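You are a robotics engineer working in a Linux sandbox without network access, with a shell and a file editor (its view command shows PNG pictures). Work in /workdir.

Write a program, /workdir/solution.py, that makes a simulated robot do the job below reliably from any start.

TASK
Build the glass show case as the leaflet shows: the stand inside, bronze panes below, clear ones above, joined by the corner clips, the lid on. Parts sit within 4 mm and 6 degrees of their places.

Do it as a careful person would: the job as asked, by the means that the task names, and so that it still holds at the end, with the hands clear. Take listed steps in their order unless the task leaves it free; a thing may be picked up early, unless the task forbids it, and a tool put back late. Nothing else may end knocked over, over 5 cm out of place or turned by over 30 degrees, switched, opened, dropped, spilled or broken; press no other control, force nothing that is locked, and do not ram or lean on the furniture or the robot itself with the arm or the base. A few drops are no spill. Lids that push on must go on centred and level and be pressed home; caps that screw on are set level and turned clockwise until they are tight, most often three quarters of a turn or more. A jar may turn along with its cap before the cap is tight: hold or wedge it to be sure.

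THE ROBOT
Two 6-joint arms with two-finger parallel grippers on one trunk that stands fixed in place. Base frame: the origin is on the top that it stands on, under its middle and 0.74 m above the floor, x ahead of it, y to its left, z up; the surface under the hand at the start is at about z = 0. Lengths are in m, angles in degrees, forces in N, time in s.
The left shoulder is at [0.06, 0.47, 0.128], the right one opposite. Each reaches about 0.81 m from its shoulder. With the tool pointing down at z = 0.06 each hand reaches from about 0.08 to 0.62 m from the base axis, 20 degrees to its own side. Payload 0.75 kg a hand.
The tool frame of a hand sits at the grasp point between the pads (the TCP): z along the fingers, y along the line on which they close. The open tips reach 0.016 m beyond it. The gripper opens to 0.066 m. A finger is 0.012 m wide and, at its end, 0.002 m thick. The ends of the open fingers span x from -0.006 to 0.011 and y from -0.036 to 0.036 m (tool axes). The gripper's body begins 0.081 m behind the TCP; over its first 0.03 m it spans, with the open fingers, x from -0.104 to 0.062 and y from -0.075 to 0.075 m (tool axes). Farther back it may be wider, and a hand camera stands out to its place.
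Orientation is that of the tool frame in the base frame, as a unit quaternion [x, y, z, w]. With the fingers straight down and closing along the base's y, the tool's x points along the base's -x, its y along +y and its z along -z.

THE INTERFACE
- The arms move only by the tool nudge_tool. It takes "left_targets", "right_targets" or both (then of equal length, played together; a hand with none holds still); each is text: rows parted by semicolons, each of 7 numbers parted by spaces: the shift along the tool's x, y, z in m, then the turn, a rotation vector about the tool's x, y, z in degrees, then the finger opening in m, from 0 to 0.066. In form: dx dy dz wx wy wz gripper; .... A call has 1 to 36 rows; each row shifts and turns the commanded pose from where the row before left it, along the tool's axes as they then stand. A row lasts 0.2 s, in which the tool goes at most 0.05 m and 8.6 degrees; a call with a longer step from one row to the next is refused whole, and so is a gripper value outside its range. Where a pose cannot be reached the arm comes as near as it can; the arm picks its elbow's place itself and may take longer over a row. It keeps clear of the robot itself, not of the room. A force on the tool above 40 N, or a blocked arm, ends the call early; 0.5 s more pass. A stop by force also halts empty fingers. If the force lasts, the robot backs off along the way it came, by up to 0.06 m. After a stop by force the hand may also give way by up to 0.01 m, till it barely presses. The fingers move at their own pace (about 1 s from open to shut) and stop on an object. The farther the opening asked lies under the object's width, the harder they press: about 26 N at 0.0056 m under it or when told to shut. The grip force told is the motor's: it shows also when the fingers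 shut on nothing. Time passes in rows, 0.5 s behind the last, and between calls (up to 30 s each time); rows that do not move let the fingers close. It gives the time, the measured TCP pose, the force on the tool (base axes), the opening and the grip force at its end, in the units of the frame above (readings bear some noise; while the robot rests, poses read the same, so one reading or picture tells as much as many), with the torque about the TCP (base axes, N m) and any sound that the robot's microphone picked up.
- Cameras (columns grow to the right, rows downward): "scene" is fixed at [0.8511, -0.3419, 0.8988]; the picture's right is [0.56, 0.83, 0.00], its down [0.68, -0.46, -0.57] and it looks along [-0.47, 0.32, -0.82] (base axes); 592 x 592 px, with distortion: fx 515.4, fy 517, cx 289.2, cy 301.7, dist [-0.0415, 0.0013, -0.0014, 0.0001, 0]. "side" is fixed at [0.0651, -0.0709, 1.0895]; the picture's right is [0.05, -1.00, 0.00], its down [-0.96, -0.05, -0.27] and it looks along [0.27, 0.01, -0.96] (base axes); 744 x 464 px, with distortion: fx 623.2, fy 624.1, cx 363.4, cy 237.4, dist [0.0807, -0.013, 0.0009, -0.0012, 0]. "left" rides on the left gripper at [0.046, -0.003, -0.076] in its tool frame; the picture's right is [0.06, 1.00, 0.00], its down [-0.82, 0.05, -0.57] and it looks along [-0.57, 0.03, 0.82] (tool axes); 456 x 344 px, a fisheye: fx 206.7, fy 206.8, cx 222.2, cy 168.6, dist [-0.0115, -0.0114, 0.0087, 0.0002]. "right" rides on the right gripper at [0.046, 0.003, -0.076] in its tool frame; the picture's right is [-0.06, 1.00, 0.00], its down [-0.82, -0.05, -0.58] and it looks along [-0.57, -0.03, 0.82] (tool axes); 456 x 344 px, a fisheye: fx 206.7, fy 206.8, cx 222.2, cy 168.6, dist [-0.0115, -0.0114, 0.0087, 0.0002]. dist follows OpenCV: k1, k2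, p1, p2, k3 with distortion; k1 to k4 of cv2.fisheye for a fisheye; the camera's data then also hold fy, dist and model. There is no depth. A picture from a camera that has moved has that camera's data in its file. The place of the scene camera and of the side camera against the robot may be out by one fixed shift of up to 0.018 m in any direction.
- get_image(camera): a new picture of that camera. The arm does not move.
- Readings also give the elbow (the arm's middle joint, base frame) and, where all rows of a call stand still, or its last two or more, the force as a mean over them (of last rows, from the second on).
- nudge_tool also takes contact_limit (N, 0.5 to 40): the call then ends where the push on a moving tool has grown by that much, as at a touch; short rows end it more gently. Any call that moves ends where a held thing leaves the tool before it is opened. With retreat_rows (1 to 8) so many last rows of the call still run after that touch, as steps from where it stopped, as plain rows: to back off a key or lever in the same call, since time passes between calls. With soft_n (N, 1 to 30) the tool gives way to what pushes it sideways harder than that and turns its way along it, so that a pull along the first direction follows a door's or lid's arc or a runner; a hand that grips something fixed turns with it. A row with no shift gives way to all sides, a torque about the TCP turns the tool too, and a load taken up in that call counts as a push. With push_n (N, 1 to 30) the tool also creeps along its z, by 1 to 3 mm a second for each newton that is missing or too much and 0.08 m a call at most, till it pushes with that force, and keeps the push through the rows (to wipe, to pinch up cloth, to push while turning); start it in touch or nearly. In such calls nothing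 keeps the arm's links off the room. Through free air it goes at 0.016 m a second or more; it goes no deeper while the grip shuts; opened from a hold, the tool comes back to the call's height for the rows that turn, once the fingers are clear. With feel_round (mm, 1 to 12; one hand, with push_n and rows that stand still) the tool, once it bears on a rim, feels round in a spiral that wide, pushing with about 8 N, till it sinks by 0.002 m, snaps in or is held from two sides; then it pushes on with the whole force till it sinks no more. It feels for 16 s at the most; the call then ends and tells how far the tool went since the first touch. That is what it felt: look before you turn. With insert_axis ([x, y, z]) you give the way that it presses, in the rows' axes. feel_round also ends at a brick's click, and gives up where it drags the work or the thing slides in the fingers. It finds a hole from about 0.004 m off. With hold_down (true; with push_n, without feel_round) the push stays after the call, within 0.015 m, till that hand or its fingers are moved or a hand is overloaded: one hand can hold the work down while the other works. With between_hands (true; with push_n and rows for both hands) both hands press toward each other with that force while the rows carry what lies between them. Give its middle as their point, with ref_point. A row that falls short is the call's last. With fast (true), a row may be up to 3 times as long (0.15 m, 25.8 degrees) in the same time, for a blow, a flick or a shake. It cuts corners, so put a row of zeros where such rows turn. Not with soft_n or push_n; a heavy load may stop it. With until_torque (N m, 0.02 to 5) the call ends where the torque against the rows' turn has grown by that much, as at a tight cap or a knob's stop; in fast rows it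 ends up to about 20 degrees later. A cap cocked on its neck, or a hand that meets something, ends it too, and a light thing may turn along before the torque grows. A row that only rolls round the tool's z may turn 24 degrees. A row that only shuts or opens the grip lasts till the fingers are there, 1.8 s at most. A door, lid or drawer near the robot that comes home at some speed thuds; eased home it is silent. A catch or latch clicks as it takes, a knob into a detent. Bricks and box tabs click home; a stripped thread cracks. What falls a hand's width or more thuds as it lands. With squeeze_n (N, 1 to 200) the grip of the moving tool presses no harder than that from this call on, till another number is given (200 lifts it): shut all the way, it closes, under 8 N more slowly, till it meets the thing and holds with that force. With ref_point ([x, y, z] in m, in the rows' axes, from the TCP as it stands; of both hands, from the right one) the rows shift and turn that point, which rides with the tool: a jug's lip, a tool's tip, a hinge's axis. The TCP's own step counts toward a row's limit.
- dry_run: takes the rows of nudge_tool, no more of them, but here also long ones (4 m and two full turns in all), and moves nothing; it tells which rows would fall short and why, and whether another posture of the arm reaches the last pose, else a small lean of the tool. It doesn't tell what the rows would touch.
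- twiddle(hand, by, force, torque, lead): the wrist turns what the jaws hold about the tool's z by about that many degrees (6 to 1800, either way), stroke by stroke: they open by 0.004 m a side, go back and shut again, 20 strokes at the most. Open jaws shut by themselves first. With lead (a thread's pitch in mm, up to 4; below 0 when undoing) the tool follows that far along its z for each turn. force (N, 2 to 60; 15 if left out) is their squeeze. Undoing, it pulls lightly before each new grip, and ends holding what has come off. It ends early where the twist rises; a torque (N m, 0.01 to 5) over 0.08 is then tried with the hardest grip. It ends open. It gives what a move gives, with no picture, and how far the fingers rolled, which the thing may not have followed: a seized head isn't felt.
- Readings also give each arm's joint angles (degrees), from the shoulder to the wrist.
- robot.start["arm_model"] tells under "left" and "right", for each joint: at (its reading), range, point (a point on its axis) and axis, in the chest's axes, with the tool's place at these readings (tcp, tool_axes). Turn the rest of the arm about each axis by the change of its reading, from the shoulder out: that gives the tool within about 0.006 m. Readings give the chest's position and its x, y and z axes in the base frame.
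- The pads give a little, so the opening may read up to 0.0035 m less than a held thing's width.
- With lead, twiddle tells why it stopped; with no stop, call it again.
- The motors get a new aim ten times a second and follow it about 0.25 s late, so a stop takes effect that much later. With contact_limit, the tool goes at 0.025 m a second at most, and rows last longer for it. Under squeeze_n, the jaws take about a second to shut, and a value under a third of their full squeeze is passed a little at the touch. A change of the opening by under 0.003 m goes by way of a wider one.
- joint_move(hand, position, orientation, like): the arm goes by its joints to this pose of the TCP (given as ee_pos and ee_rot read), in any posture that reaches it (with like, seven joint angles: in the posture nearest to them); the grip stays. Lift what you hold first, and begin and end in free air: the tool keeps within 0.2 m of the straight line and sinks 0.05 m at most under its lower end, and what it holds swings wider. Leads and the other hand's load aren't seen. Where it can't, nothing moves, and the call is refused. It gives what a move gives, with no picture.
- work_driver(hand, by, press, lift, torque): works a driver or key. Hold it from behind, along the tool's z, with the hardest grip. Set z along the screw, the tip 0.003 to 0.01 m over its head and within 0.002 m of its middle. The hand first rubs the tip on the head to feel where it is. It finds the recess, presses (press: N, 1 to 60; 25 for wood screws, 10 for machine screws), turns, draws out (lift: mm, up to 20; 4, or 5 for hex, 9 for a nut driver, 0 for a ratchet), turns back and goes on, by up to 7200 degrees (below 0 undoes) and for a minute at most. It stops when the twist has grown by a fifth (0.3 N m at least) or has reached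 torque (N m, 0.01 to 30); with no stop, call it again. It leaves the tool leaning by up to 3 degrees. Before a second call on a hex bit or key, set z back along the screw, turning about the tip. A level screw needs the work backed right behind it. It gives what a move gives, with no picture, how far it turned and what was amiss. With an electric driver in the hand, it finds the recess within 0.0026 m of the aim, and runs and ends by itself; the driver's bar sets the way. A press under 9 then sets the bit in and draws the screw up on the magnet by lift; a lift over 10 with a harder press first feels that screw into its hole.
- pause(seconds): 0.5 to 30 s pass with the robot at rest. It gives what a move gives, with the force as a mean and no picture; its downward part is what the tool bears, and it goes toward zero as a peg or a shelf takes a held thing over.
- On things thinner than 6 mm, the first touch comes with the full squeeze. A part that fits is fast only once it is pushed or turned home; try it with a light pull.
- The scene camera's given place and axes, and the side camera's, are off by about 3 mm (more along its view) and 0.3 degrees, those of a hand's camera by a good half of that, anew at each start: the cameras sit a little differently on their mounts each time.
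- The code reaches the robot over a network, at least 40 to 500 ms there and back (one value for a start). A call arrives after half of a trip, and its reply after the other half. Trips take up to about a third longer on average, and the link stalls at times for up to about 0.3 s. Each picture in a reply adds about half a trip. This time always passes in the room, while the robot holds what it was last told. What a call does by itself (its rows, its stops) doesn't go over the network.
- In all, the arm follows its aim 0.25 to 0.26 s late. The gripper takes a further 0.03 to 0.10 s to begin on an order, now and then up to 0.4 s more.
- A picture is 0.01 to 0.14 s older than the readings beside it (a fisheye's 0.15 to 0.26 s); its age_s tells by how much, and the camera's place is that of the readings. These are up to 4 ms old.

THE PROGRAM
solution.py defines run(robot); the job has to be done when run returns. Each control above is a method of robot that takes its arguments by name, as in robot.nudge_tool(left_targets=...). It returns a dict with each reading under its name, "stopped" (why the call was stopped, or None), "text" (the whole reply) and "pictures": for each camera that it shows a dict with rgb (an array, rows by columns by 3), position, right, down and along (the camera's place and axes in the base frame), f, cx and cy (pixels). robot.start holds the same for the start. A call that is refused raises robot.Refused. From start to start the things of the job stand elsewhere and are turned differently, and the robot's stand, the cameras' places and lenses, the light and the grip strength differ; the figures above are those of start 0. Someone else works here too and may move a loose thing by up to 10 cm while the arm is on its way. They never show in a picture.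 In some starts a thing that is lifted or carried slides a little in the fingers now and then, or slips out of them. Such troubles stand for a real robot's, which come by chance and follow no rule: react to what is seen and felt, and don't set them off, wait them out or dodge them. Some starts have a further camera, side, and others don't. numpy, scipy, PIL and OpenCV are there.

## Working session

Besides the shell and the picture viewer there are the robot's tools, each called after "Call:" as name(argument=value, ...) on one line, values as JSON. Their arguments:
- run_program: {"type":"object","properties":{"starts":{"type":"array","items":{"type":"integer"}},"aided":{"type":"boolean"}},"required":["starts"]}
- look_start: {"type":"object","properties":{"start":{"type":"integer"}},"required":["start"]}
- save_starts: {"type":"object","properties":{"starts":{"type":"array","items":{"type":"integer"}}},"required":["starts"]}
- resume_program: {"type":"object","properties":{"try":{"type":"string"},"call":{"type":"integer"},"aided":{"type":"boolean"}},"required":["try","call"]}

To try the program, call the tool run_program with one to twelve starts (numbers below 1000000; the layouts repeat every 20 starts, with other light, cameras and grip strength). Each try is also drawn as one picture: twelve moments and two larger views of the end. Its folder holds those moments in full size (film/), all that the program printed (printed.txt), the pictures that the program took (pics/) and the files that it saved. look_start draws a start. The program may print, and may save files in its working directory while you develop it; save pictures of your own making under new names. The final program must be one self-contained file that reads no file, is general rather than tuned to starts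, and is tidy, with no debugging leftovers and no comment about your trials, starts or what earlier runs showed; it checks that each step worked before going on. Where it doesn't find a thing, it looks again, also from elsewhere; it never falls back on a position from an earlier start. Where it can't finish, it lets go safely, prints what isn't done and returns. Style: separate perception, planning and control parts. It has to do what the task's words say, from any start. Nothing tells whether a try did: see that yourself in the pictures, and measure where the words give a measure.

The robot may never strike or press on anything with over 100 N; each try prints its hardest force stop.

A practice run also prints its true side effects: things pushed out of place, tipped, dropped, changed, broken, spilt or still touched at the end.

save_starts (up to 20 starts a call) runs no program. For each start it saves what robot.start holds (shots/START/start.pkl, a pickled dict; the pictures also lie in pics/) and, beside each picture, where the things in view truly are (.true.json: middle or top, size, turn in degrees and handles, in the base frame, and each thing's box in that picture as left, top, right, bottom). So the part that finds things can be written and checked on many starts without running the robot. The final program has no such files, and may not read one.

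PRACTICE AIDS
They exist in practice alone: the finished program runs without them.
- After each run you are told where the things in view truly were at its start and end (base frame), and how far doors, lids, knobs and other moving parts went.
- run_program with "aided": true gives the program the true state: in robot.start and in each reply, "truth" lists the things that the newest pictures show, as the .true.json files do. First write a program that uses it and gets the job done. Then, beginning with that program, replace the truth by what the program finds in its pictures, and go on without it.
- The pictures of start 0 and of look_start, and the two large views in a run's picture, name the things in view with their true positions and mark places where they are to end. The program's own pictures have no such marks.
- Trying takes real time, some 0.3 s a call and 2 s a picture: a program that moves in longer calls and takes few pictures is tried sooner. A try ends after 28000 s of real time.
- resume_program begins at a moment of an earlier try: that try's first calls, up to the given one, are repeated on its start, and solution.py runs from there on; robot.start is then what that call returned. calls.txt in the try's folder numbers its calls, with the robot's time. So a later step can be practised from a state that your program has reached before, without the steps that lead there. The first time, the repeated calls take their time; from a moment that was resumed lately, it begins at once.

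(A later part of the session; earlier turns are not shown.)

```bash
cd /workdir; cat src/50_world.py src/57_fallen.py
```

```text
# ======================================================================================
# Perception: what is where
# ======================================================================================

class Trouble(Exception):
    """A step could not be done as planned."""


class Hopeless(Exception):
    """The job cannot be finished."""


class Part:
    """One piece of the case. It is racked, lies about, has fallen, is held, or is built in and then has a place."""

    def __init__(self, shape, pose, racked=False):
        self.shape, self.pose, self.racked = shape, pose, racked
        self.place = self.holder = None
        self.failures, self.recognised = [], True
        self.tired = self.shifted = self.found_again = self.fallen = False

    def body(self):
        return self.shape.body.at(self.pose)

    def solid(self):
        return self.shape.solid.at(self.pose)

    def level(self):
        return self.body().points[:, 2].min()

    def top(self):
        return self.body().points[:, 2].max()

    def height_over(self, seat):
        return (apply(inverse(seat) @ self.pose, self.shape.keys) - self.shape.keys)[:, 2].max()

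    def sideways_of(self, place):
        """How far its middle and its top are beside where they belong."""
        points = self.shape.body.points
        points = np.array([points.mean(0), points[points[:, 2] > points[:, 2].max() - MM].mean(0)])
        return np.linalg.norm((apply(self.pose, points) - apply(place, points))[:, :2], axis=1).max()

    def lying_spread(self, shifted):
        """The spread of its pose when it may have slid by some millimetres; on the board's edge it may also tilt."""
        points = self.body().points
        on_edge = np.ptp(ground_under(points + 4 * MM * NORMALS[:, None])) > 0
        sigmas = mm_deg(shifted, shifted, *((1, 2, 2) if on_edge else (0.5, 0.5, 0.5)), 5)
        return spread_about(self.pose, frame(None, points.mean(0)), sigmas)

    def fallen_spread(self, size):
        """The spread of its pose when it may be off in every way by some millimetres and degrees."""
        return spread_about(self.pose, frame(None, self.body().points.mean(0)), size * mm_deg(1, 1, 1, 1, 1, 1))

    def rest(self):
        """The index of the rest that is nearest to how it lies."""
        ups = np.array([[(rest @ twin)[2, :3] for twin in self.shape.twins] for rest in self.shape.rests])
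        return (ups @ self.pose[2, :3]).max(1).argmax()


class World:
    """The parts that are known, and the space in which missing ones may be."""

    ANYWHERE = box((-300, 400), (-700, 700), (0, 75))

    def __init__(self, base):
        self.base = base
        self.parts = [Part(shape, pose, racked=True) for shape, pose in RACK_SLOTS]
        self.untouched, self.forgotten = set(self.parts), []
        self.unexplored = [self.ANYWHERE]

    def landmarks(self):
        return [(BENCH, np.eye(4))] + [(part.shape, part.pose) for part in self.parts if part in self.untouched]

    def obstacles(self, without=()):
        parts = [part.body() for part in self.parts if part not in without]
        return union([BENCH.body, TRUNK.at(self.base)] + parts + self.unexplored)

    def hiders(self, without=()):
        parts = [part.solid() for part in self.parts if part.shape.opaque and part not in without]
        return union([BENCH.hiders, TRUNK.at(self.base)] + parts)

    def known(self, without=()):
        """Everything that may be seen on the board and the table, apart from the robot's arms."""
        parts = [part.solid() for part in self.parts if part not in without]
        return union([BENCH.fittings, union([TRUNK, FEET]).at(self.base)] + parts)

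    def spare(self, shape):
        return [part for part in self.parts if part.shape is shape and part.place is None]

    def lacks(self, shape):
        return sum(part.shape is shape for part in self.parts) < len(shape.places)

    def lacking(self):
        return [shape for shape in BUILD_ORDER if self.lacks(shape)]

    def forget(self, part):
        """Gives up what is known of a part. Until it is found, it may be where it was, below that, or lie anywhere."""
        points = part.body().points
        self.parts.remove(part)
        self.forgotten.append(part)
        self.unexplored += [self.ANYWHERE, hull(np.r_[points, points * (1, 1, 0)] / MM)]
        if isinstance(part.shape, Pane):
            self.unexplored.append(cylinder(170, 0, 160).at(shift(*points.mean(0)[:2], 0)))

    def forgotten_at(self, shape, pose):
        return [part for part in self.forgotten if part.shape is shape and shape.apart(part.pose, pose) < 7 * MM]

    def add(self, part):
        for earlier in self.forgotten_at(part.shape, part.pose):
            part.failures, part.found_again = earlier.failures, True
        self.parts.append(part)

    def free_slots(self):
        taken = [part.pose[:3, 3] for part in self.parts if part.racked]
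        return [pose for _, pose in RACK_SLOTS if all(np.abs(pose[:3, 3] - other).max() > 0.02 for other in taken)]

    def lying_near(self, part, distance):
        """The other loose parts within some distance of one, the nearest first."""
        gaps = {other: other.body().gaps(part.body()).min() for other in self.parts if other.shape.rests and other.place is None}
        return [other for other in sorted(gaps, key=gaps.get) if other is not part and gaps[other] < distance]

    def next_shape(self):
        return next((shape for shape in BUILD_ORDER if self.open_places(shape)), None)

    def built(self):
        return [part for part in self.parts if part.place is not None]

    def open_places(self, shape):
        taken = [part.place[:3, 3] for part in self.built() if part.shape is shape]
        return [place for place in shape.places if all(np.abs(place[:3, 3] - other).max() > MM for other in taken)]

    def bearers(self, shape, place):
        """The built-in parts that a part goes into or onto at this place, each with the key that meets it."""
        return [(part, key) for key in apply(place, shape.keys) for part in self.built() if part.shape is not shape
                and shape.body.at(place).gaps(part.shape.body.at(part.place)).min() < 2 * MM
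                and part.shape.body.at(part.place).hides(key, key[None] + MM * EZ, 3 * MM)[0]]

    def seat_for(self, shape, place):
        """The place, moved along with the parts that bear it as they now stand."""
        rows, misses = [np.diag(1 / mm_deg(5, 5, 5, 0.3, 0.3, 1.5))], [np.zeros(6)]
        for part, key in self.bearers(shape, place):
            weights = part.shape.binds[:, None] * part.place[:3, :3].T / (0.5 * MM)
            rows.append(weights @ swing([key - place[:3, 3]])[0])
            misses.append(weights @ (apply(part.pose @ inverse(part.place), key) - key))
        return nudged(place, np.linalg.lstsq(np.concatenate(rows), np.concatenate(misses), rcond=None)[0])


def find_base(view):
    """The robot's base frame within the case frame, from where the tan board lies on the green table; or None."""
    cell, half = 0.004, 0.48
    x, y = np.meshgrid(np.arange(-0.45, 1.15, cell), np.arange(-0.85, 0.85, cell), indexing="ij")
    pixels = view.project(np.stack([x, y, np.full(x.shape, BOARD_TOP)], -1), view.read_pose)
    tan, green = (np.linalg.norm(tints(view.colours(pixels)) - tint, axis=-1) < 0.19 for tint in (TAN, GREEN))
    evidence = ((tan * 1.0 - green) * view.inside(pixels)).astype(np.float32)
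    grid = np.stack(np.meshgrid(*[np.arange(-half, half, cell)] * 2, [0.0], indexing="ij"), -1)[:, :, 0]
    matches = []
    for yaw in np.arange(-44, 45, 2) * DEG:
        u, v, _ = np.moveaxis(grid @ rot(EZ, yaw), -1, 0)
        outside = np.maximum(np.abs(u - 0.03) - 0.165, np.abs(v) - 0.42)
        felt = np.maximum(np.abs(u), np.abs(v)) < 0.055
        template = ((outside < 0) * 1.0 - (outside >= 0) * (outside < 0.04) - 2.0 * felt).astype(np.float32)
        _, score, _, (column, row) = cv2.minMaxLoc(cv2.matchTemplate(evidence, template, cv2.TM_CCORR))
        matches.append((score / np.abs(template).sum(), x[row, 0] + half, y[0, column] + half, yaw))
    _, case_x, case_y, yaw = max(matches)
    base = inverse(shift(case_x, case_y, 0) @ turn(EZ, yaw))
    spread = mm_deg(12, 12, 12, *((2, 2, 2) if view.fisheye else (0.4, 0.4, 1.2)))
    fit = Fit(lambda x: [Sighting(view, BENCH, motion(x * spread) @ base @ view.read_pose)], 6,
              lambda x: BENCH.hiders, (20, 6, 3), 3000)
    view.pose = motion(fit.x * spread) @ base @ view.read_pose
    step = fit.x * spread * (1, 1, 0, 0, 0, 1)
    return motion(step) @ base if fit.support()[0] > 0.3 else None


def locate_robot(robot):
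    """The robot's base frame within the case frame, from the first picture in which the bench is recognised."""
    cameras = [camera for camera in ("scene", "side", *SIDES) if camera in robot.start["pictures"]]
    fresh = (robot.get_image(camera=camera)["pictures"][camera] for camera in cameras)
    for picture in itertools.chain((robot.start["pictures"][camera] for camera in cameras), fresh):
        base = find_base(View(picture))
        if base is not None:
            return base
    raise Hopeless("no camera shows the board with the plinth")


class Sight:
    """Takes pictures, works out where each was taken from, and measures parts in them."""

    VIEW_NOISE = mm_deg(0.5, 0.5, 0.5, 0.1, 0.1, 0.1)
    SEAT_NOISE = mm_deg(0.2, 0.2, 0.2, 0.03, 0.03, 0.03)

    def __init__(self, robot, world, hands):
        self.robot, self.world, self.hands = robot, world, hands

    def look(self, hand):
        """A picture from a hand's camera. If the bench is recognised in it, that also calibrates the arm."""
        view = View(self.robot.get_image(camera=hand.side)["pictures"][hand.side], hand.lens.gains)
        if hand.part is None and hand.width > 0.02:
            self.find_seat(hand, view)
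        view.hand = hand
        view.pose, view.spread, _ = hand.expect_camera(self.VIEW_NOISE)
        others = [other.outline() for other in self.hands if other is not hand]
        view.blockers = union([hand.in_own_sight(hand.width)] + [body.at(inverse(view.pose)) for body in others])
        if not self.find_camera(hand, view, self.VIEW_NOISE):
            self.find_camera(hand, view, 9 * self.VIEW_NOISE)
        return view

    def find_camera(self, hand, view, noise):
        """Fits the camera's pose to the landmarks; tells whether they were recognised."""
        landmarks, hiders = self.world.landmarks(), self.world.hiders()
        pose, spread, _ = forecast = hand.expect_camera(noise)
        doubt = view.doubt(spread, 0.2)
        reaches, tries, least = ((int(min(3 * doubt, 50)), 9, 3), 20000, (0.48, 100)) if doubt > 6 else ((7, 3), 600, (0.35, 15))
        fit = Fit(lambda x: [Sighting(view, shape, pose @ motion(spread @ x), at) for shape, at in landmarks], 6,
                  lambda x: hiders, reaches, tries)
        recognised = np.greater(fit.support(), least).all()
        if recognised:
            view.pose, view.spread = pose @ motion(spread @ fit.x), spread @ np.linalg.cholesky(fit.covariance)
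            hand.model.learn(forecast, fit, self.VIEW_NOISE)
            hand.carry()
        return recognised

    def find_seat(self, hand, view):
        model, shape = hand.model, Fingers(hand.width)
        seat, spread, _ = forecast = model.expect(model.seat, self.SEAT_NOISE)
        fit = Fit(lambda x: [Sighting(view, shape, seat @ motion(spread @ x))], 6, lambda x: None,
                  (14, 4) if np.abs(spread).max() > 1.2 * MM else (4,), 600)
        if fit.support()[0] > 0.6:
            model.learn(forecast, fit, self.SEAT_NOISE)

    def measure(self, views, guesses, reach=9):
        """Fits parts to pictures. guesses: for each part a pose, and its spread along the part's own axes.

        Gives for each part its pose, the share of its edges that were found and their number, also for the last view alone.
        """
        parts = list(guesses)
        still = self.world.hiders(parts)
        riders = {view.hand.part: index for index, view in enumerate(views) if view.hand is not None}

        def poses(x):
            steps = x[len(views):].reshape(-1, 6)
            cameras = [view.pose @ motion(view.spread @ step) for view, step in zip(views, steps)]
            found = [pose @ motion(spread @ step) for (pose, spread), step in zip(guesses.values(), steps[len(views):])]
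            return cameras, [cameras[riders[part]] @ inverse(views[riders[part]].pose) @ pose if part in riders else pose
                             for part, pose in zip(parts, found)]

        def layout(x):
            cameras, found = poses(x)
            return [Sighting(view, part.shape, camera, pose, part.shape.swell * blur)
                    for part, pose in zip(parts, found) for view, camera, blur in zip(views, cameras, x)]

        def hiders(x):
            return union([still] + [part.shape.solid.at(pose) for part, pose in zip(parts, poses(x)[1]) if part.shape.opaque])

        fit = Fit(layout, 7 * len(views) + 6 * len(parts), hiders, (reach, 5, 3) if reach > 9 else (reach, 3), 300 * reach)
        probes = np.arange(len(parts) * len(views)).reshape(len(parts), -1)
        return {part: Finding(pose, *fit.support(own), fit.support(own[-1:])) for part, pose, own in zip(parts, poses(fit.x)[1], probes)}


Finding = collections.namedtuple("Finding", "pose support count in_last_view")


def spread_about(pose, pivot, sigmas):
    """The spread of a part's pose, in its own axes, from independent shifts and turns along a pivot's axes."""
    relative = inverse(pose) @ pivot
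    rotation = relative[:3, :3]
    return np.block([[rotation, np.cross(relative[:3, 3], rotation.T).T], [np.zeros((3, 3)), rotation]]) * sigmas


class Lines:
    """The edges in one picture: for each pixel how plain an edge is there and the plane through the eye in which it lies,
    and for each straight stretch the lines of sight through its ends."""

    def __init__(self, view, tint):
        self.view, self.eye, logs = view, view.pose[:3, 3], np.log(view.smooth + 10)
        dx, dy = (cv2.Sobel(logs, -1, *order) / 8 for order in ((1, 0), (0, 1)))
        doubled = cv2.GaussianBlur(np.dstack([(dx * dx - dy * dy).mean(-1), (2 * dx * dy).mean(-1)]), (0, 0), 1.2)
        strength, angle = np.linalg.norm(doubled, axis=-1), np.arctan2(doubled[..., 1], doubled[..., 0]) / 2
        pixels = np.stack(np.meshgrid(*map(np.arange, view.size)), -1)
        rays = view.rays(pixels)
        self.normals = unit(np.cross(rays, view.rays(pixels + np.dstack([-np.sin(angle), np.cos(angle)]))))
        self.seen = np.array([view.sees(self.eye + 0.2 * row) for row in rays])
        self.weights = self.seen * strength / (strength + 0.015 ** 2)
        layers = 80 * (logs.mean(-1) - 2.3), 180 * np.linalg.norm(tints(view.smooth) - tint, axis=-1)
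        found = [cv2.createLineSegmentDetector(scale=1, quant=0.8).detect(layer.clip(0, 255).astype(np.uint8))[0] for layer in layers]
        ends = np.concatenate([np.reshape([] if each is None else each, (-1, 2, 2)) for each in found])
        ends = view.rays(ends[np.linalg.norm(ends[:, 0] - ends[:, 1], axis=1) > 12])
        self.stretches = ends[view.sees(self.eye + 0.2 * ends.mean(1))]
        self.planes = unit(np.cross(self.stretches[:, 0], self.stretches[:, 1]))

    def at(self, points):
        columns, rows = np.moveaxis(np.clip(np.rint(self.view.project(points)), 0, self.view.size - 1).astype(int), -1, 0)
        return self.seen[rows, columns], self.weights[rows, columns], self.normals[rows, columns]

    def cut_by(self, other):
        """For each pair of stretches in two pictures, where the ends of this one lie if both show the same edge."""
        depths = (other.planes @ (other.eye - self.eye))[:, None] / (np.einsum("aei,bi->abe", self.stretches, other.planes) + 1e-9)
        return self.eye + depths.clip(0, 2)[..., None] * self.stretches[:, None]

    def match(self, other):
        """The ends of all the edges in space that could make a stretch in both pictures."""
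        crossing = np.cross(self.planes[:, None], other.planes)
        here, there, directions = self.cut_by(other), other.cut_by(self).swapaxes(0, 1), unit(crossing)
        one, two = (np.sort(np.einsum("abei,abi->abe", ends, directions), -1) for ends in (here, there))
        shared = np.stack([np.maximum(one, two)[..., 0], np.minimum(one, two)[..., 1]], -1)
        good = (np.diff(shared)[..., 0] > 14 * MM) & (np.maximum(np.diff(one), np.diff(two))[..., 0] < 0.125)
        good &= np.linalg.norm(crossing, axis=-1) > 0.15
        here, directions = here[good, 0], directions[good]
        return here[:, None] + (shared[good] - (here * directions).sum(1, keepdims=True))[..., None] * directions[:, None]


class PaneSearch:
    """Looks for a fallen pane, however it lies: finds bits of edges on which the pictures agree, and lays squares through them."""

    RANGE, SIDE = 0.28, 109 * MM
    CORE = box((-50, 50), (-0.1, 0.1), (4.5, 104.5))
    FACE = corners(np.linspace(-54, 54, 19), [0], np.linspace(0.5, 108.5, 19)) * MM
    CONVINCING = 0.47

    def __init__(self, sight, views, shape):
        self.sight, self.views, self.shape = sight, views, shape
        self.lines, self.known = [Lines(view, shape.rim_contrast[:2]) for view in views], sight.world.known()
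        parts = [hull(part.body().points / MM) for part in sight.world.parts]
        self.taken = union([BENCH.ground, BENCH.foot, BENCH.plinth, BENCH.slotted] + parts)

    def agreement(self, ends):
        """How plainly the pictures show edges between pairs of points."""
        points = ends[..., :1, :] + np.linspace(0.08, 0.92, 8)[:, None] * np.diff(ends, axis=-2)
        directions, total, count = unit(np.diff(ends, axis=-2)), 0, 0
        for seen, weights, normals in (lines.at(points) for lines in self.lines):
            total, count = total + weights * np.exp(-((normals * directions).sum(-1) / 0.15) ** 2), count + seen
        return (total / (0.5 * count + 0.5 * len(self.lines))).mean(-1)

    def bits(self, spot):
        """The plainest edges about a spot that belong to nothing known, as middles and directions."""
        ends = np.concatenate([one.match(other) for one, other in itertools.combinations(self.lines, 2)])
        heights = ends[..., 2] - ground_under(ends)
        ends = ends[((np.linalg.norm(ends[..., :2] - spot, axis=-1) < self.RANGE) & (heights > -3 * MM) & (heights < 0.25)).all(1)]
        ends = ends[self.known.distances(ends.mean(1)) > MM]
        lengths = np.linalg.norm(ends[:, 1] - ends[:, 0], axis=1)
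        ends = ends[np.argsort(-self.agreement(ends) * lengths ** 0.3)]
        firsts = np.sort(np.unique(np.floor(ends.mean(1) / (5 * MM)), axis=0, return_index=True)[1])[:2500]
        return ends[firsts].mean(1), unit(ends[firsts, 1] - ends[firsts, 0])

    def squares(self, points, directions):
        """The poses of the panes that have two of the bits on neighbouring sides."""
        one, other = np.nonzero(np.triu(np.abs(directions @ directions.T) < 0.1))
        normals = unit(np.cross(directions[one], directions[other]))
        axes = np.stack([directions[one], normals, np.cross(directions[one], normals)], -1)
        steps = np.einsum("ni,nij->nj", points[other] - points[one], axes)
        good = (np.abs(steps[:, 1]) < 3 * MM) & (np.abs(np.abs(steps[:, ::2]) - 0.06) < 0.052).all(1)
        axes, steps, poses = axes[good], steps[good], np.tile(np.eye(4), (good.sum(), 1, 1))
        poses[:, :3, 3] = points[one[good]] + axes[..., 0] * (steps[:, :1] - np.sign(steps[:, :1]) * self.SIDE / 2)
        poses[:, :3, :3] = axes * np.c_[np.ones(len(axes)), np.sign(steps[:, [2, 2]])][:, None]
        return poses

    def likeness(self, poses):
        """How plainly the pictures show all four sides of panes."""
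        ends = np.einsum("nij,sej->nsei", poses[:, :3, :3], self.shape.edges[:4] * (1, 0, 1)) + poses[:, None, None, :3, 3]
        return np.sqrt(self.agreement(ends)).mean(-1)

    def is_possible(self, pose, allowance=0.0):
        """Whether a pane could lie so: on something but not in it, and not about where a known pane is."""
        panes, middle = [part for part in self.sight.world.parts if isinstance(part.shape, Pane)], apply(pose, [self.shape.middle])
        twin = any(self.shape.apart(pose, other.pose) < 25 * MM or other.solid().distances(middle) < 4 * MM for other in panes)
        core = self.CORE.at(pose)
        return not twin and core.gaps(BENCH.leaflet) > 0 and -7 * MM - allowance < core.gaps(self.taken).min() < 12 * MM

    def is_steady(self, pose, allowance=0.0):
        """Whether what it touches holds it up on all sides of its middle."""
        points = apply(pose, self.FACE)
        touching = points[self.taken.distances(points) < 6 * MM + allowance] - points.mean(0)
        surrounded = len(touching) and (touching @ ring(1, 0, 24).T).max(0).min() > -3 * MM
        return bool(surrounded and (abs(pose[2, 1]) > 0.5 or np.ptp(touching[:, 2]) > 15 * MM))

    def candidates(self, spot):
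        """Poses that a pane about a spot may have, the likeliest first."""
        poses = self.squares(*self.bits(spot))
        poses = poses[np.argsort(-self.likeness(poses))]
        cells = np.floor(np.c_[(poses[:, :3, 3] + poses[:, :3, :3] @ self.shape.middle) / (4 * MM), np.abs(poses[:, :3, 1]) / 0.08])
        poses = poses[np.sort(np.unique(cells, axis=0, return_index=True)[1])[:4000]]
        return (pose for pose in poses if self.is_steady(pose, 4 * MM) and self.is_possible(pose, 3 * MM))

    def best(self, spot):
        """The likeliest pane about a spot, or None, and its merit. A pose that has led nowhere counts less."""
        tried, best, highest = [], None, self.CONVINCING
        fresh = (pose for pose in self.candidates(spot) if all(self.shape.apart(pose, other) > 8 * MM for other in tried))
        for pose in itertools.islice(fresh, 20):
            part = Part(self.shape, pose)
            found = self.sight.measure(self.views, {part: (pose, part.fallen_spread(3))}, 10)[part]
            tried += [pose, found.pose]
            merit = found.support * found.count / (found.count + 20) - 0.12 * (not self.is_steady(found.pose))
            merit -= 0.05 * len(self.sight.world.forgotten_at(self.shape, found.pose))
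            if merit > highest and self.is_possible(found.pose):
                part.pose, part.fallen, best, highest = found.pose, True, part, merit
        return best, highest
```

```bash
cd /workdir; cat src/60_planning.py src/65_choices.py src/67_salvage.py
```

```text
# ======================================================================================
# Planning: postures and routes
# ======================================================================================

JOINT_TRAVEL = np.array([0.45, 0.45, 0.35, 0.2, 0.25, 0.12])
EASY_LOW, EASY_HIGH = np.radians([-150, -95, 27, -160, 16, -166]), np.radians([150, 65, 165, 160, 119, 166])


def posture(hand, tool):
    """The joints for a tool pose, if they keep clear of the arm's limits and singularities; else None."""
    joints = hand.model.solve(tool)
    return joints if joints is not None and (joints > EASY_LOW).all() and (joints < EASY_HIGH).all() else None


def travel(one, other):
    return np.linalg.norm((one - other) * JOINT_TRAVEL, axis=-1)


class Room:
    """The free space for one hand, at one finger opening and with one load, among fixed obstacles."""

    MARGIN = 16 * MM
    ALLOWANCE = np.array([0, 4, 0, 4, 4, 4, 4, 4, 6, 6, 6]) * MM
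    OWN_ALLOWANCE = np.array([4, 2, -12, -12]) * MM

    def __init__(self, hand, obstacles, width, load=None):
        self.hand, self.obstacles, self.width, self.load = hand, obstacles, width, load
        self.front = union([fingers(round(width / MM)), FRONT])

    def gaps(self, joints):
        """The distances of the arm's and the load's pieces from the obstacles and from the arm itself."""
        links = self.hand.model.links(joints)
        limbs = union([TURRET.at(links[0])] + [limb.at(links[index]) for index, limb in LIMBS])
        gaps = [outline(links, self.width).gaps(self.obstacles) - self.ALLOWANCE[:, None],
                self.front.at(links[6]).gaps(limbs) - self.OWN_ALLOWANCE]
        if self.load is not None:
            gaps.append(self.load.at(links[6]).gaps(union([self.obstacles, limbs])))
        return np.concatenate([gap.ravel() for gap in gaps])

    def clearance(self, joints):
        return self.gaps(joints).min()

    def route(self, start, goal):
        """Joint waypoints from start to goal, by way of a lazily checked road map; None if there is no way."""
        ends = np.minimum(self.gaps(start), self.gaps(goal))
        needed = np.minimum(self.MARGIN, ends - 0.25 * np.abs(ends) - 0.5 * MM)
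        downs = np.array([self.hand.arm.tool(joints)[2, :3] for joints in (start, goal)])
        sway = np.arccos(np.clip(downs[0] @ downs[1], -1, 1)) + 50 * DEG

        def free(joints):
            down = self.hand.arm.tool(joints)[2, :3]
            steady = self.load is None or np.arccos(np.clip(downs @ down, -1, 1)).sum() < sway
            return steady and (self.gaps(joints) > needed).all()

        @functools.lru_cache(maxsize=None)
        def passable(one, other):
            count = int(travel(nodes[one], nodes[other]) / 0.012) + 2
            shares = sorted(range(1, count), key=lambda k: -(k & -k))
            return all(free(nodes[one] + (nodes[other] - nodes[one]) * share / count) for share in shares)

        nodes, tools = [start, goal], [self.hand.model.tool(start + share * (goal - start)) for share in (0, 1, 0.5, 0.25, 0.75)]
        straight = [nudged(tools[0], share * offset(*tools[:2])) for share in (0.2, 0.4, 0.6, 0.8)]
        for batch in ((), self.waypoints(tools), self.waypoints(straight), self.strays(start, goal)):
            nodes += [joints for joints in batch if joints is not None and free(joints)]
            path = shortest_path(travel(np.array(nodes)[:, None], np.array(nodes)) + 0.05, passable)
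            if path is not None:
                return [nodes[index] for index in path[1:]]
        return None

    def drawn_back(self, tool, rise, pull):
        """A tool pose, but higher and nearer to the shoulder."""
        inward = unit((apply(self.hand.model.base(), self.hand.arm.shoulder) - tool[:3, 3]) * (1, 1, 0))
        return shift(*(rise * EZ + pull * inward)) @ tool

    def waypoints(self, tools):
        for tool, rise, pull in itertools.product(tools, (0, 0.04, 0.09, 0.15, 0.23), (0, 0.06, 0.14, 0.24)):
            if rise + pull > 0:
                yield posture(self.hand, self.drawn_back(tool, rise, pull))

    def strays(self, start, goal):
        random = np.random.default_rng(0)
        for _ in range(260):
            shares = np.clip(random.uniform(-0.4, 1.4) + random.normal(0, (0, 0, 0, 0.2, 0.2, 0.5)), 0, 1)
            size = random.uniform(0.1, 1)
            tool = self.drawn_back(self.hand.model.tool(start + shares * (goal - start)), *size * random.uniform((0, -0.05), (0.3, 0.25)))
            yield posture(self.hand, nudged(tool, size * random.normal(0, mm_deg(60, 60, 10, 12, 12, 20))))


def shortest_path(lengths, passable):
    """The nodes from node 0 to node 1; edges are only checked once they lie on the shortest way."""
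    while True:
        before = dijkstra(lengths, indices=1, return_predecessors=True)[1]
        if before[0] < 0:
            return None
        path = [0]
        while path[-1] != 1:
            path.append(before[path[-1]])
        blocked = next((edge for edge in zip(path, path[1:]) if not passable(*sorted(edge))), None)
        if blocked is None:
            return path
        lengths[blocked] = lengths[blocked[::-1]] = 0


def tool_looking(eye, target, roll):
    """The tool pose whose camera lies at eye and sees the target just beyond the fingertips."""
    along = unit(target - eye)
    side = unit(np.cross(along, EZ + 0.01 * EX))
    rotation = np.c_[np.cross(side, along), side, along] @ rot(EZ, roll) @ rot(EY, 17 * DEG)
    return frame(rotation, eye) @ shift(-0.0465, 0, 0.0764)


def vantages(hand, room, target, distances, elevations, turns=16):
    """Free postures from which the hand's camera looks at the target, each with the effort of going there."""
    for distance, elevation, k in itertools.product(distances, elevations, range(turns)):
        eye = target + distance * rot(EZ, 2 * np.pi * k / turns) @ rot(EY, -elevation * DEG) @ EX
        postures = (posture(hand, tool_looking(eye, target, roll * DEG)) for roll in (0, 90, 180, 270))
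        efforts = [(travel(joints, hand.joints) + 0.12 * awkwardness(joints), joints) for joints in postures if joints is not None]
        yield from itertools.islice((way for way in cheapest_first(efforts) if room.clearance(way[1]) > room.MARGIN), 1)


def cheapest_first(ways):
    return sorted(ways, key=lambda way: way[0])


def awkwardness(joints):
    """How near a posture is to a stretched or folded elbow and to the wrist's limits."""
    elbow, twist, pitch, roll = np.degrees(joints[2:])
    excess = [(60 - elbow) / 20, (elbow - 142) / 12, (pitch - 103) / 15, (35 - pitch) / 15, (abs(roll) - 145) / 20, (abs(twist) - 120) / 30]
    return (np.maximum(excess, 0) ** 2).sum()


def sameness(target, camera, others):
    """By what angle a camera looks at the target too much like the most similar of some other cameras."""
    sights = unit([target - pose[:3, 3] for pose in [camera, *others]])
    return np.maximum(0, 40 * DEG - np.arccos(np.clip(sights[1:] @ sights[0], -1, 1))).max(initial=0)


def watching(hand, room, hiders, points, doubts, unlike):
    """Postures from which the hand's camera best tells where some points lie, the best first.

    doubts: for each part that bears on the points its shape, its pose and the information that there is on the pose.
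    """
    def cost(effort, joints):
        camera, variance = hand.model.camera(joints), 0
        for shape, pose, known in doubts:
            near = points[np.argsort(np.linalg.norm(points - shape.body.at(pose).points.mean(0), axis=1))]
            levers = swing(apply(inverse(pose), near if shape is doubts[0][0] else near[:1]))
            covariance = np.linalg.inv(known + hand.lens.information(camera, shape, pose, hiders))
            variance += np.einsum("nij,jk,nik,i->n", levers, covariance, levers, (1, 1, 0.3)).mean()
        return np.log(variance) + 0.4 * effort + 2 * sameness(points.mean(0), camera, unlike)

    ways = vantages(hand, room, points.mean(0), (0.16, 0.2, 0.25, 0.31), (12, 25, 38, 52, 68))
    return [joints for _, joints in cheapest_first((cost(effort, joints), joints) for effort, joints in ways)]


Transfer = collections.namedtuple("Transfer", "cost hand grip goal final passing", defaults=(None,) * 5)
Passing = collections.namedtuple("Passing", "giver grip pose")
NO_WAY = Transfer(np.inf)
LIFT, STAND_OFF = 34 * MM, 42 * MM


def headroom(part_top, tool, width):
    """How far the hand must rise for its fingertips to clear a height."""
    return part_top + 14 * MM - apply(tool, fingers(round(width / MM)).points)[:, 2].min()


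def opening_for(shape, grip):
    return min(WIDE_OPEN, grip.width + shape.play)


class Planner:
    """Chooses the hand, the grip and the goal for moving one part."""

    def __init__(self, world, hands, part):
        self.world, self.hands, self.part, self.shape = world, hands, part, part.shape
        self.obstacles = world.obstacles([part])
        self.known, self.barred = {}, []

    def strain(self, hand, grip, pose, carried):
        """The cost of reaching down to a part in this pose, and of holding it this much higher; inf if it cannot be."""
        tool, opening = pose @ grip.tool, opening_for(self.shape, grip)
        key = (hand.side, grip.width, carried, (tool.round(4) + 0).tobytes())
            self.known[key] = np.inf
            low = posture(hand, tool) if tool[2, 2] < -0.3 and abs(tool[2, 1]) < 0.2 else None
            if low is not None:
                rise = max(carried, headroom(apply(pose, self.shape.body.points)[:, 2].max(), tool, opening))
                high = posture(hand, raised(tool, rise))
                room = Room(hand, self.obstacles, opening)
                clearance = -1 if high is None else min(room.clearance(low), room.clearance(high))
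                if clearance > 2 * MM:
                    lean = np.arccos(min(1, -tool[2, 2]))
                    self.known[key] = awkwardness(low) + (4 * MM / clearance) ** 2 + 0.7 * lean ** 2 + 0.2 * awkwardness(high)

    def carried(self, final):
        """How high over its goal the part arrives."""
        return self.shape.depth + 29 * MM if final else LIFT

    def holds(self, pose=None):
        """The ways in which the part can be taken where it is, or in another pose; each a cost, a hand and a grip."""
        if pose is None and self.part.holder is not None:
            return [(0, self.part.holder, self.part.holder.present_grip())]
        pose = self.part.pose if pose is None else pose
        ways = [(self.strain(hand, grip, pose, LIFT) + self.reluctance(hand, grip, pose), hand, grip)
                for hand in self.hands for grip in self.shape.grips]
        return cheapest_first(way for way in ways if way[0] < np.inf)

    def reluctance(self, hand, grip, pose):
        """The cost of reaching across the case, of a makeshift grip, and of grips like those that led nowhere."""
        across = pose[1, 3] * hand.arm.shoulder[1] < 0
        alike = [np.inf if grip is way.grip else 0.4 for way in self.barred + self.part.failures if way.hand is hand]
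        return 1.2 * across + self.shape.makeshift(grip) + sum(alike)

    def has_route(self, transfer):
        hand, grip = transfer.hand, transfer.grip
        start = raised(self.part.pose, LIFT) if transfer.passing is None else transfer.passing.pose
        start = hand.joints if hand is self.part.holder else posture(hand, start @ grip.tool)
        goal = posture(hand, raised(transfer.goal @ grip.tool, self.carried(transfer.final)))
        return Room(hand, self.obstacles, grip.width, self.shape.body.at(inverse(grip.tool))).route(start, goal) is not None

    def best(self, holds, poses, final):
        """The best way from one of the holds to one of the poses, however the part is turned in it."""
        best, goals = NO_WAY, [pose @ twin for pose in poses for twin in self.shape.twins]
        if self.part.holder is not None:
            tried = [way.goal for way in self.barred + [way for way in self.part.failures if not way.final]]
            goals = [goal for goal in goals if not any(np.allclose(goal, other) for other in tried)]
        for cost, hand, grip in holds:
            if 0.6 * cost < best.cost:
                for goal in goals:
                    total = 0.6 * cost + self.strain(hand, grip, goal, self.carried(final))
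                    if total < best.cost:
                        best = Transfer(total, hand, grip, goal, final)
        return best

    def direct(self, place, pose=None):
        return self.best([hold for hold in self.holds(pose) if not self.shape.makeshift(hold[2])], [place], True)

    def free_spots(self):
        """Where the part could be set down, the best first."""
        radius = max((np.linalg.norm(self.shape.body.at(rest).points[:, :2], axis=1).max() for rest in self.shape.rests), default=0.08)
        others = union([self.world.known([self.part]), BENCH.walls])
        shoulders = np.array([apply(hand.model.base(), hand.arm.shoulder)[:2] for hand in self.hands])
        spots = []
        for x, y in corners(np.arange(-0.2, 0.33, 0.02), np.arange(-0.54, 0.55, 0.02)):
            reach = np.linalg.norm(shoulders - (x, y), axis=1).min()
            if 0.2 < reach < 0.48:
                column = cylinder(radius / MM + 8, 0, 60, 8).at(shift(x, y, 0))
                heights, room = ground_under(column.points), column.gaps(others).min()
                if np.ptp(heights) == 0 and room > 8 * MM:
                    way = np.linalg.norm(self.part.pose[:2, 3] - (x, y))
                    spots.append((abs(reach - 0.32) + 0.2 * way - 2 * min(room, 0.06) - heights[0], x, y, heights[0]))
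        chosen = []
        for _, *spot in sorted(spots):
            if all(np.linalg.norm(np.subtract(spot, other)) > 0.07 for other in chosen):
                chosen.append(spot)
        return chosen[:4]

    def resting_poses(self, spot):
        """Poses in which the part could be left at a spot, each with the index of its rest."""
        return [(index, shift(*spot) @ turn(EZ, yaw * DEG) @ rest)
                for index, (rest, turns) in enumerate(zip(self.shape.rests, self.shape.turns)) for yaw in range(0, turns, 20)]

    def regrip(self, place):
        """A way to set the part down so that it can then be built in, or at least lies more nearly right."""
        holds, best = self.holds(), NO_WAY
        now = len(self.shape.rests) - 1 if self.part.holder else self.part.rest()
        for spot in self.free_spots():
            for index, pose in self.resting_poses(spot):
                first = self.best(holds[:40], [pose], False) if index <= min(now, 1) else NO_WAY
                if first.cost < best.cost:
                    after = min(self.direct(place, pose).cost, 8 + 4 * index if index < now else np.inf)
                    best = min(best, first._replace(cost=first.cost + after), key=lambda way: way.cost)
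            if best.cost < 5:
                break
        return best

    def way_to(self, poses):
        """The best way to one of some poses for which there is also a route."""
        for _ in range(6):
            way = self.best(self.holds(), poses, False)
            if way.hand is None or self.has_route(way):
                return way
            self.barred.append(way)
        return NO_WAY

    def lay_down(self):
        """A way to leave the part on a free spot, just as it lies or hangs."""
        holder, spots = self.part.holder, self.free_spots()
        hanging = resting(self.shape.body, turn(EY, np.pi) @ holder.hold if holder else self.part.pose)
        ways = (self.way_to([shift(*spot) @ turn(EZ, yaw * DEG) @ raised(hanging, drop) for spot in spots for yaw in range(0, 360, 45)])
                for drop in (0, 5 * MM, 12 * MM))
        return next((way for way in ways if way.hand is not None), NO_WAY)

    def put_away(self):
        """A way to be rid of the part: into a free slot of a rack, or onto a free spot."""
        if not self.shape.rests:
            return self.way_to(self.world.free_slots())
        way = self.way_to([pose for spot in self.free_spots() for index, pose in self.resting_poses(spot) if index < 2])
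        return self.lay_down() if way.hand is None else way

    def relay(self, place):
        """A way for one hand to bring the part and pass it in mid-air to the other, which builds it in."""
        def hand_at(grip):
            return union([fingers(round(opening_for(self.shape, grip) / MM)), PALM]).at(grip.tool)

        onward = [self.best([(self.reluctance(hand, grip, np.eye(4)), hand, grip)], [place], True)
                  for hand in self.hands for grip in self.shape.grips]
        pairs = [(way.cost + 0.6 * cost, way, giver, grip) for way in onward if way.cost < np.inf
                 for cost, giver, grip in self.holds()
                 if giver is not way.hand and hand_at(grip).gaps(hand_at(way.grip)).min() > 9 * MM]
        for cost, way, giver, grip in cheapest_first(pairs)[:6]:
            pose = self.meeting([(giver, grip), (way.hand, way.grip)])
            if pose is not None:
                return way._replace(cost=cost + 2, passing=Passing(giver, grip, pose))
        return NO_WAY

    def meeting(self, grips):
        """A pose in mid-air in which both hands can hold the part, and can draw back from it; or None."""
        ways = []
        for x, y, z, yaw in corners((-0.15, -0.05, 0.05, 0.15), (-0.1, 0, 0.1), (0.1, 0.18, 0.26), range(0, 360, 15)):
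            pose = shift(x, y, z) @ turn(EZ, yaw * DEG)
            postures = [[posture(hand, pose @ grip.tool @ shift(0, 0, -back)) for back in (0, STAND_OFF)] for hand, grip in grips]
            if all(joints is not None for pair in postures for joints in pair):
                ways.append((sum(awkwardness(joints) for pair in postures for joints in pair) + z + (abs(x) < 0.1), pose, postures))
        for _, pose, postures in cheapest_first(ways):
            arms = [outline(hand.model.links(pair[0]), 0.02) for (hand, _), pair in zip(grips, postures)]
            clear = [Room(hand, self.obstacles, 0.03).clearance(joints) for (hand, _), pair in zip(grips, postures) for joints in pair]
            if min(*clear, self.shape.body.at(pose).gaps(self.obstacles).min()) > 25 * MM and arms[0].gaps(arms[1]).min() > 8 * MM:
                return pose
        return None


def choose(world, hands, parts):
    """Which of some parts of one shape to move next, and how."""
    shape = parts[0].shape
    planners, places = [Planner(world, hands, part) for part in parts], world.open_places(shape)
    for _ in range(10):
        ways = [[planner.direct(place) for place in places] for planner in planners]
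        costs = np.minimum([[way.cost for way in row] for row in ways], 20)
        pairs = list(zip(*linear_sum_assignment(costs)))
        row, column = min(pairs, key=lambda pair: (costs[pair] > 10, pair[1] if isinstance(shape, Pane) else costs[pair]))
        way, planner = ways[row][column], planners[row]
        if way.cost > 6 or len(planner.barred) > 1:
            detour = planner.regrip(places[column]) if shape.rests else planner.relay(places[column])
            way = min(way._replace(cost=way.cost + 5 * len(planner.barred)), detour, key=lambda each: each.cost)
        if way.hand is None or planner.has_route(way):
            return planner.part, way
        planner.barred.append(way)
    return planner.part, NO_WAY


def make_room(world, hands, part):
    """For a loose part that cannot be moved as it should: which near part, or else itself, to shift to a free spot, and how."""
    for each in world.lying_near(part, 0.04) + [part]:
        way = NO_WAY if each.shifted else Planner(world, hands, each).put_away()
        if way.hand is not None:
            each.shifted = True
            return each, way
    return part, NO_WAY


Rescue = collections.namedtuple("Rescue", "cost hand scoop edge way_out")
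Drag = collections.namedtuple("Drag", "hand tools")


class Salvage(Planner):
    """Chooses how to get a fallen pane back into a hand."""

    RUN_UP = 26 * MM

    def edges(self, pose):
        """A pane's pose described with each of its edges as the top one, and with its y upward."""
        upward = pose @ QUARTERS[2 * int(pose[2, 1] < 0)]
        return [upward @ about(self.shape.middle, turn(EY, k * np.pi / 2)) for k in range(4)]

    def run_up(self, scoop):
        """The tool's pose, in the pane's frame, from which a finger sets out to pass under the edge."""
        return shift(*-self.RUN_UP * scoop.way_in) @ scoop.tool

    def approaches(self, pose):
        """The scoops for which there is room at a pane in this pose, the best first."""
        ways = []
        for hand, edge, scoop in itertools.product(self.hands, self.edges(pose), list(self.shape.scoops())):
            tools = [edge @ scoop.tool, edge @ self.run_up(scoop)]
            postures = [posture(hand, tool) for tool in tools if tool[2, 2] < 0.1]
            if postures and all(joints is not None for joints in postures):
                clearance = min(map(Room(hand, self.obstacles, scoop.opening).clearance, postures))
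                if clearance > 0.5 * MM and jaws(scoop.opening).at(tools[0]).gaps(self.obstacles).min() > 0:
                    ways.append(Rescue(scoop.cost + awkwardness(postures[0]) + 2 * MM / clearance, hand, scoop, edge, None))
        return cheapest_first(ways)

    def way_out(self, rescue):
        """The nearest tool pose at which the gripped pane hangs free, after a straight pull upward or along its face; or None."""
        hand, tool, hold = rescue.hand, rescue.edge @ rescue.scoop.tool, inverse(rescue.scoop.grip.tool)
        room, ways = Room(hand, self.obstacles, 0.01), []
        for direction in (EZ, unit(2 * EZ + rescue.edge[:3, 2]), unit(EZ + 2 * rescue.edge[:3, 2]), rescue.edge[:3, 2]):
            for distance in np.arange(0.02, 0.18, 0.015):
                step = shift(*distance * direction)
                as_it_lies, as_held = (self.shape.body.at(step @ pose).gaps(self.obstacles).min() for pose in (rescue.edge, tool @ hold))
                joints = posture(hand, step @ tool)
                if joints is None or room.clearance(joints) < 0 or max(as_it_lies, as_held) < -3 * MM:
                    break
                if as_held > 18 * MM:
                    ways.append((distance, step @ tool))
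        return cheapest_first(ways)[0][1] if ways else None

    def rescue(self, pose):
        """The best way to take a pane in this pose so that it can then be built in or racked; or None."""
        goals, ways = self.world.open_places(self.shape) + self.world.free_slots(), []
        for way in self.approaches(pose)[:60]:
            onward = self.best([(self.reluctance(way.hand, way.scoop.grip, np.eye(4)), way.hand, way.scoop.grip)], goals, True)
            ways.append(way._replace(cost=way.cost + 0.3 * min(onward.cost, 20), way_out=self.way_out(way)))
        return next((way for way in cheapest_first(ways) if way.way_out is not None), None)

    def fits(self, pose):
        return self.shape.body.at(raised(pose, 3 * MM)).gaps(self.obstacles).min() > 0

    def slides(self):
        """Steps by which a level pane can be slid until something stops it or it juts well out over the board's edge."""
        middle, steps = apply(self.part.pose, self.shape.middle), []
        for direction in ring(1, 0, 16):
            step = np.zeros(3)
            while (ground_under(middle + step + 0.005 * direction + 0.024 * NORMALS).all() and np.linalg.norm(step) < 0.25
                   and self.fits(shift(*step + 0.012 * direction) @ self.part.pose)):
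                step = step + 0.005 * direction
            steps.append(step)
        return [[step] for step in sorted(steps, key=np.linalg.norm) if np.linalg.norm(step) > 0.012]

    def climbs(self):
        """Steps by which a pane that leans on the board's edge can be slid along it, and then up onto the board."""
        middle, normal = apply(self.part.pose, self.shape.middle), self.edges(self.part.pose)[0][:3, 1]
        inset = np.array([30, 30, 0]) * MM
        up = np.clip(middle, BENCH.RIM.min(0) + inset, BENCH.RIM.max(0) - inset) + 2.25 * MM * EZ - middle
        level = shift(*up) @ about(middle, motion(np.r_[0, 0, 0, np.cross(normal, EZ)])) @ self.part.pose
        asides = [along * unit(np.cross(up, EZ)) for along in sorted(np.arange(-0.24, 0.25, 0.03), key=abs)]
        return [[aside, aside + up] for aside in asides if self.fits(shift(*aside + 0.01 * unit(up)) @ level)]

    def drag(self):
        """A way to slide a pane, with the fingertips on it, toward where it can be taken; or None."""
        middle = apply(self.part.pose, self.shape.middle)
        if abs(self.part.pose[2, 1]) < 0.9 or self.part.top() < BOARD_TOP:
            return None
        leaning = self.part.level() < BOARD_TOP / 2
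        tips = [shift(*middle) @ turn(EZ, yaw * DEG) @ turn(EY, (180 - lean) * DEG) @ shift(0, 0, -18.7 * MM)
                for lean in (0, 25) for yaw in range(0, 360, 30)]
        for steps in self.climbs() if leaning else self.slides():
            ways = []
            for hand, tool in itertools.product(self.hands, tips):
                room, tools = Room(hand, self.obstacles, 0.03), [tool] + [shift(*step) @ tool for step in steps]
                path = [posture(hand, raised(each, height)) for each in tools + [shift(*steps[0] / 2) @ tool] for height in (0, 0.03)]
                if all(joints is not None and room.clearance(joints) > 2 * MM for joints in path):
                    ways.append((max(map(awkwardness, path)) + tool[2, 2], Drag(hand, tools)))
            if ways and (leaning or self.rescue(shift(*steps[-1]) @ self.part.pose) is not None):
                return cheapest_first(ways)[0][1]
        return None
```

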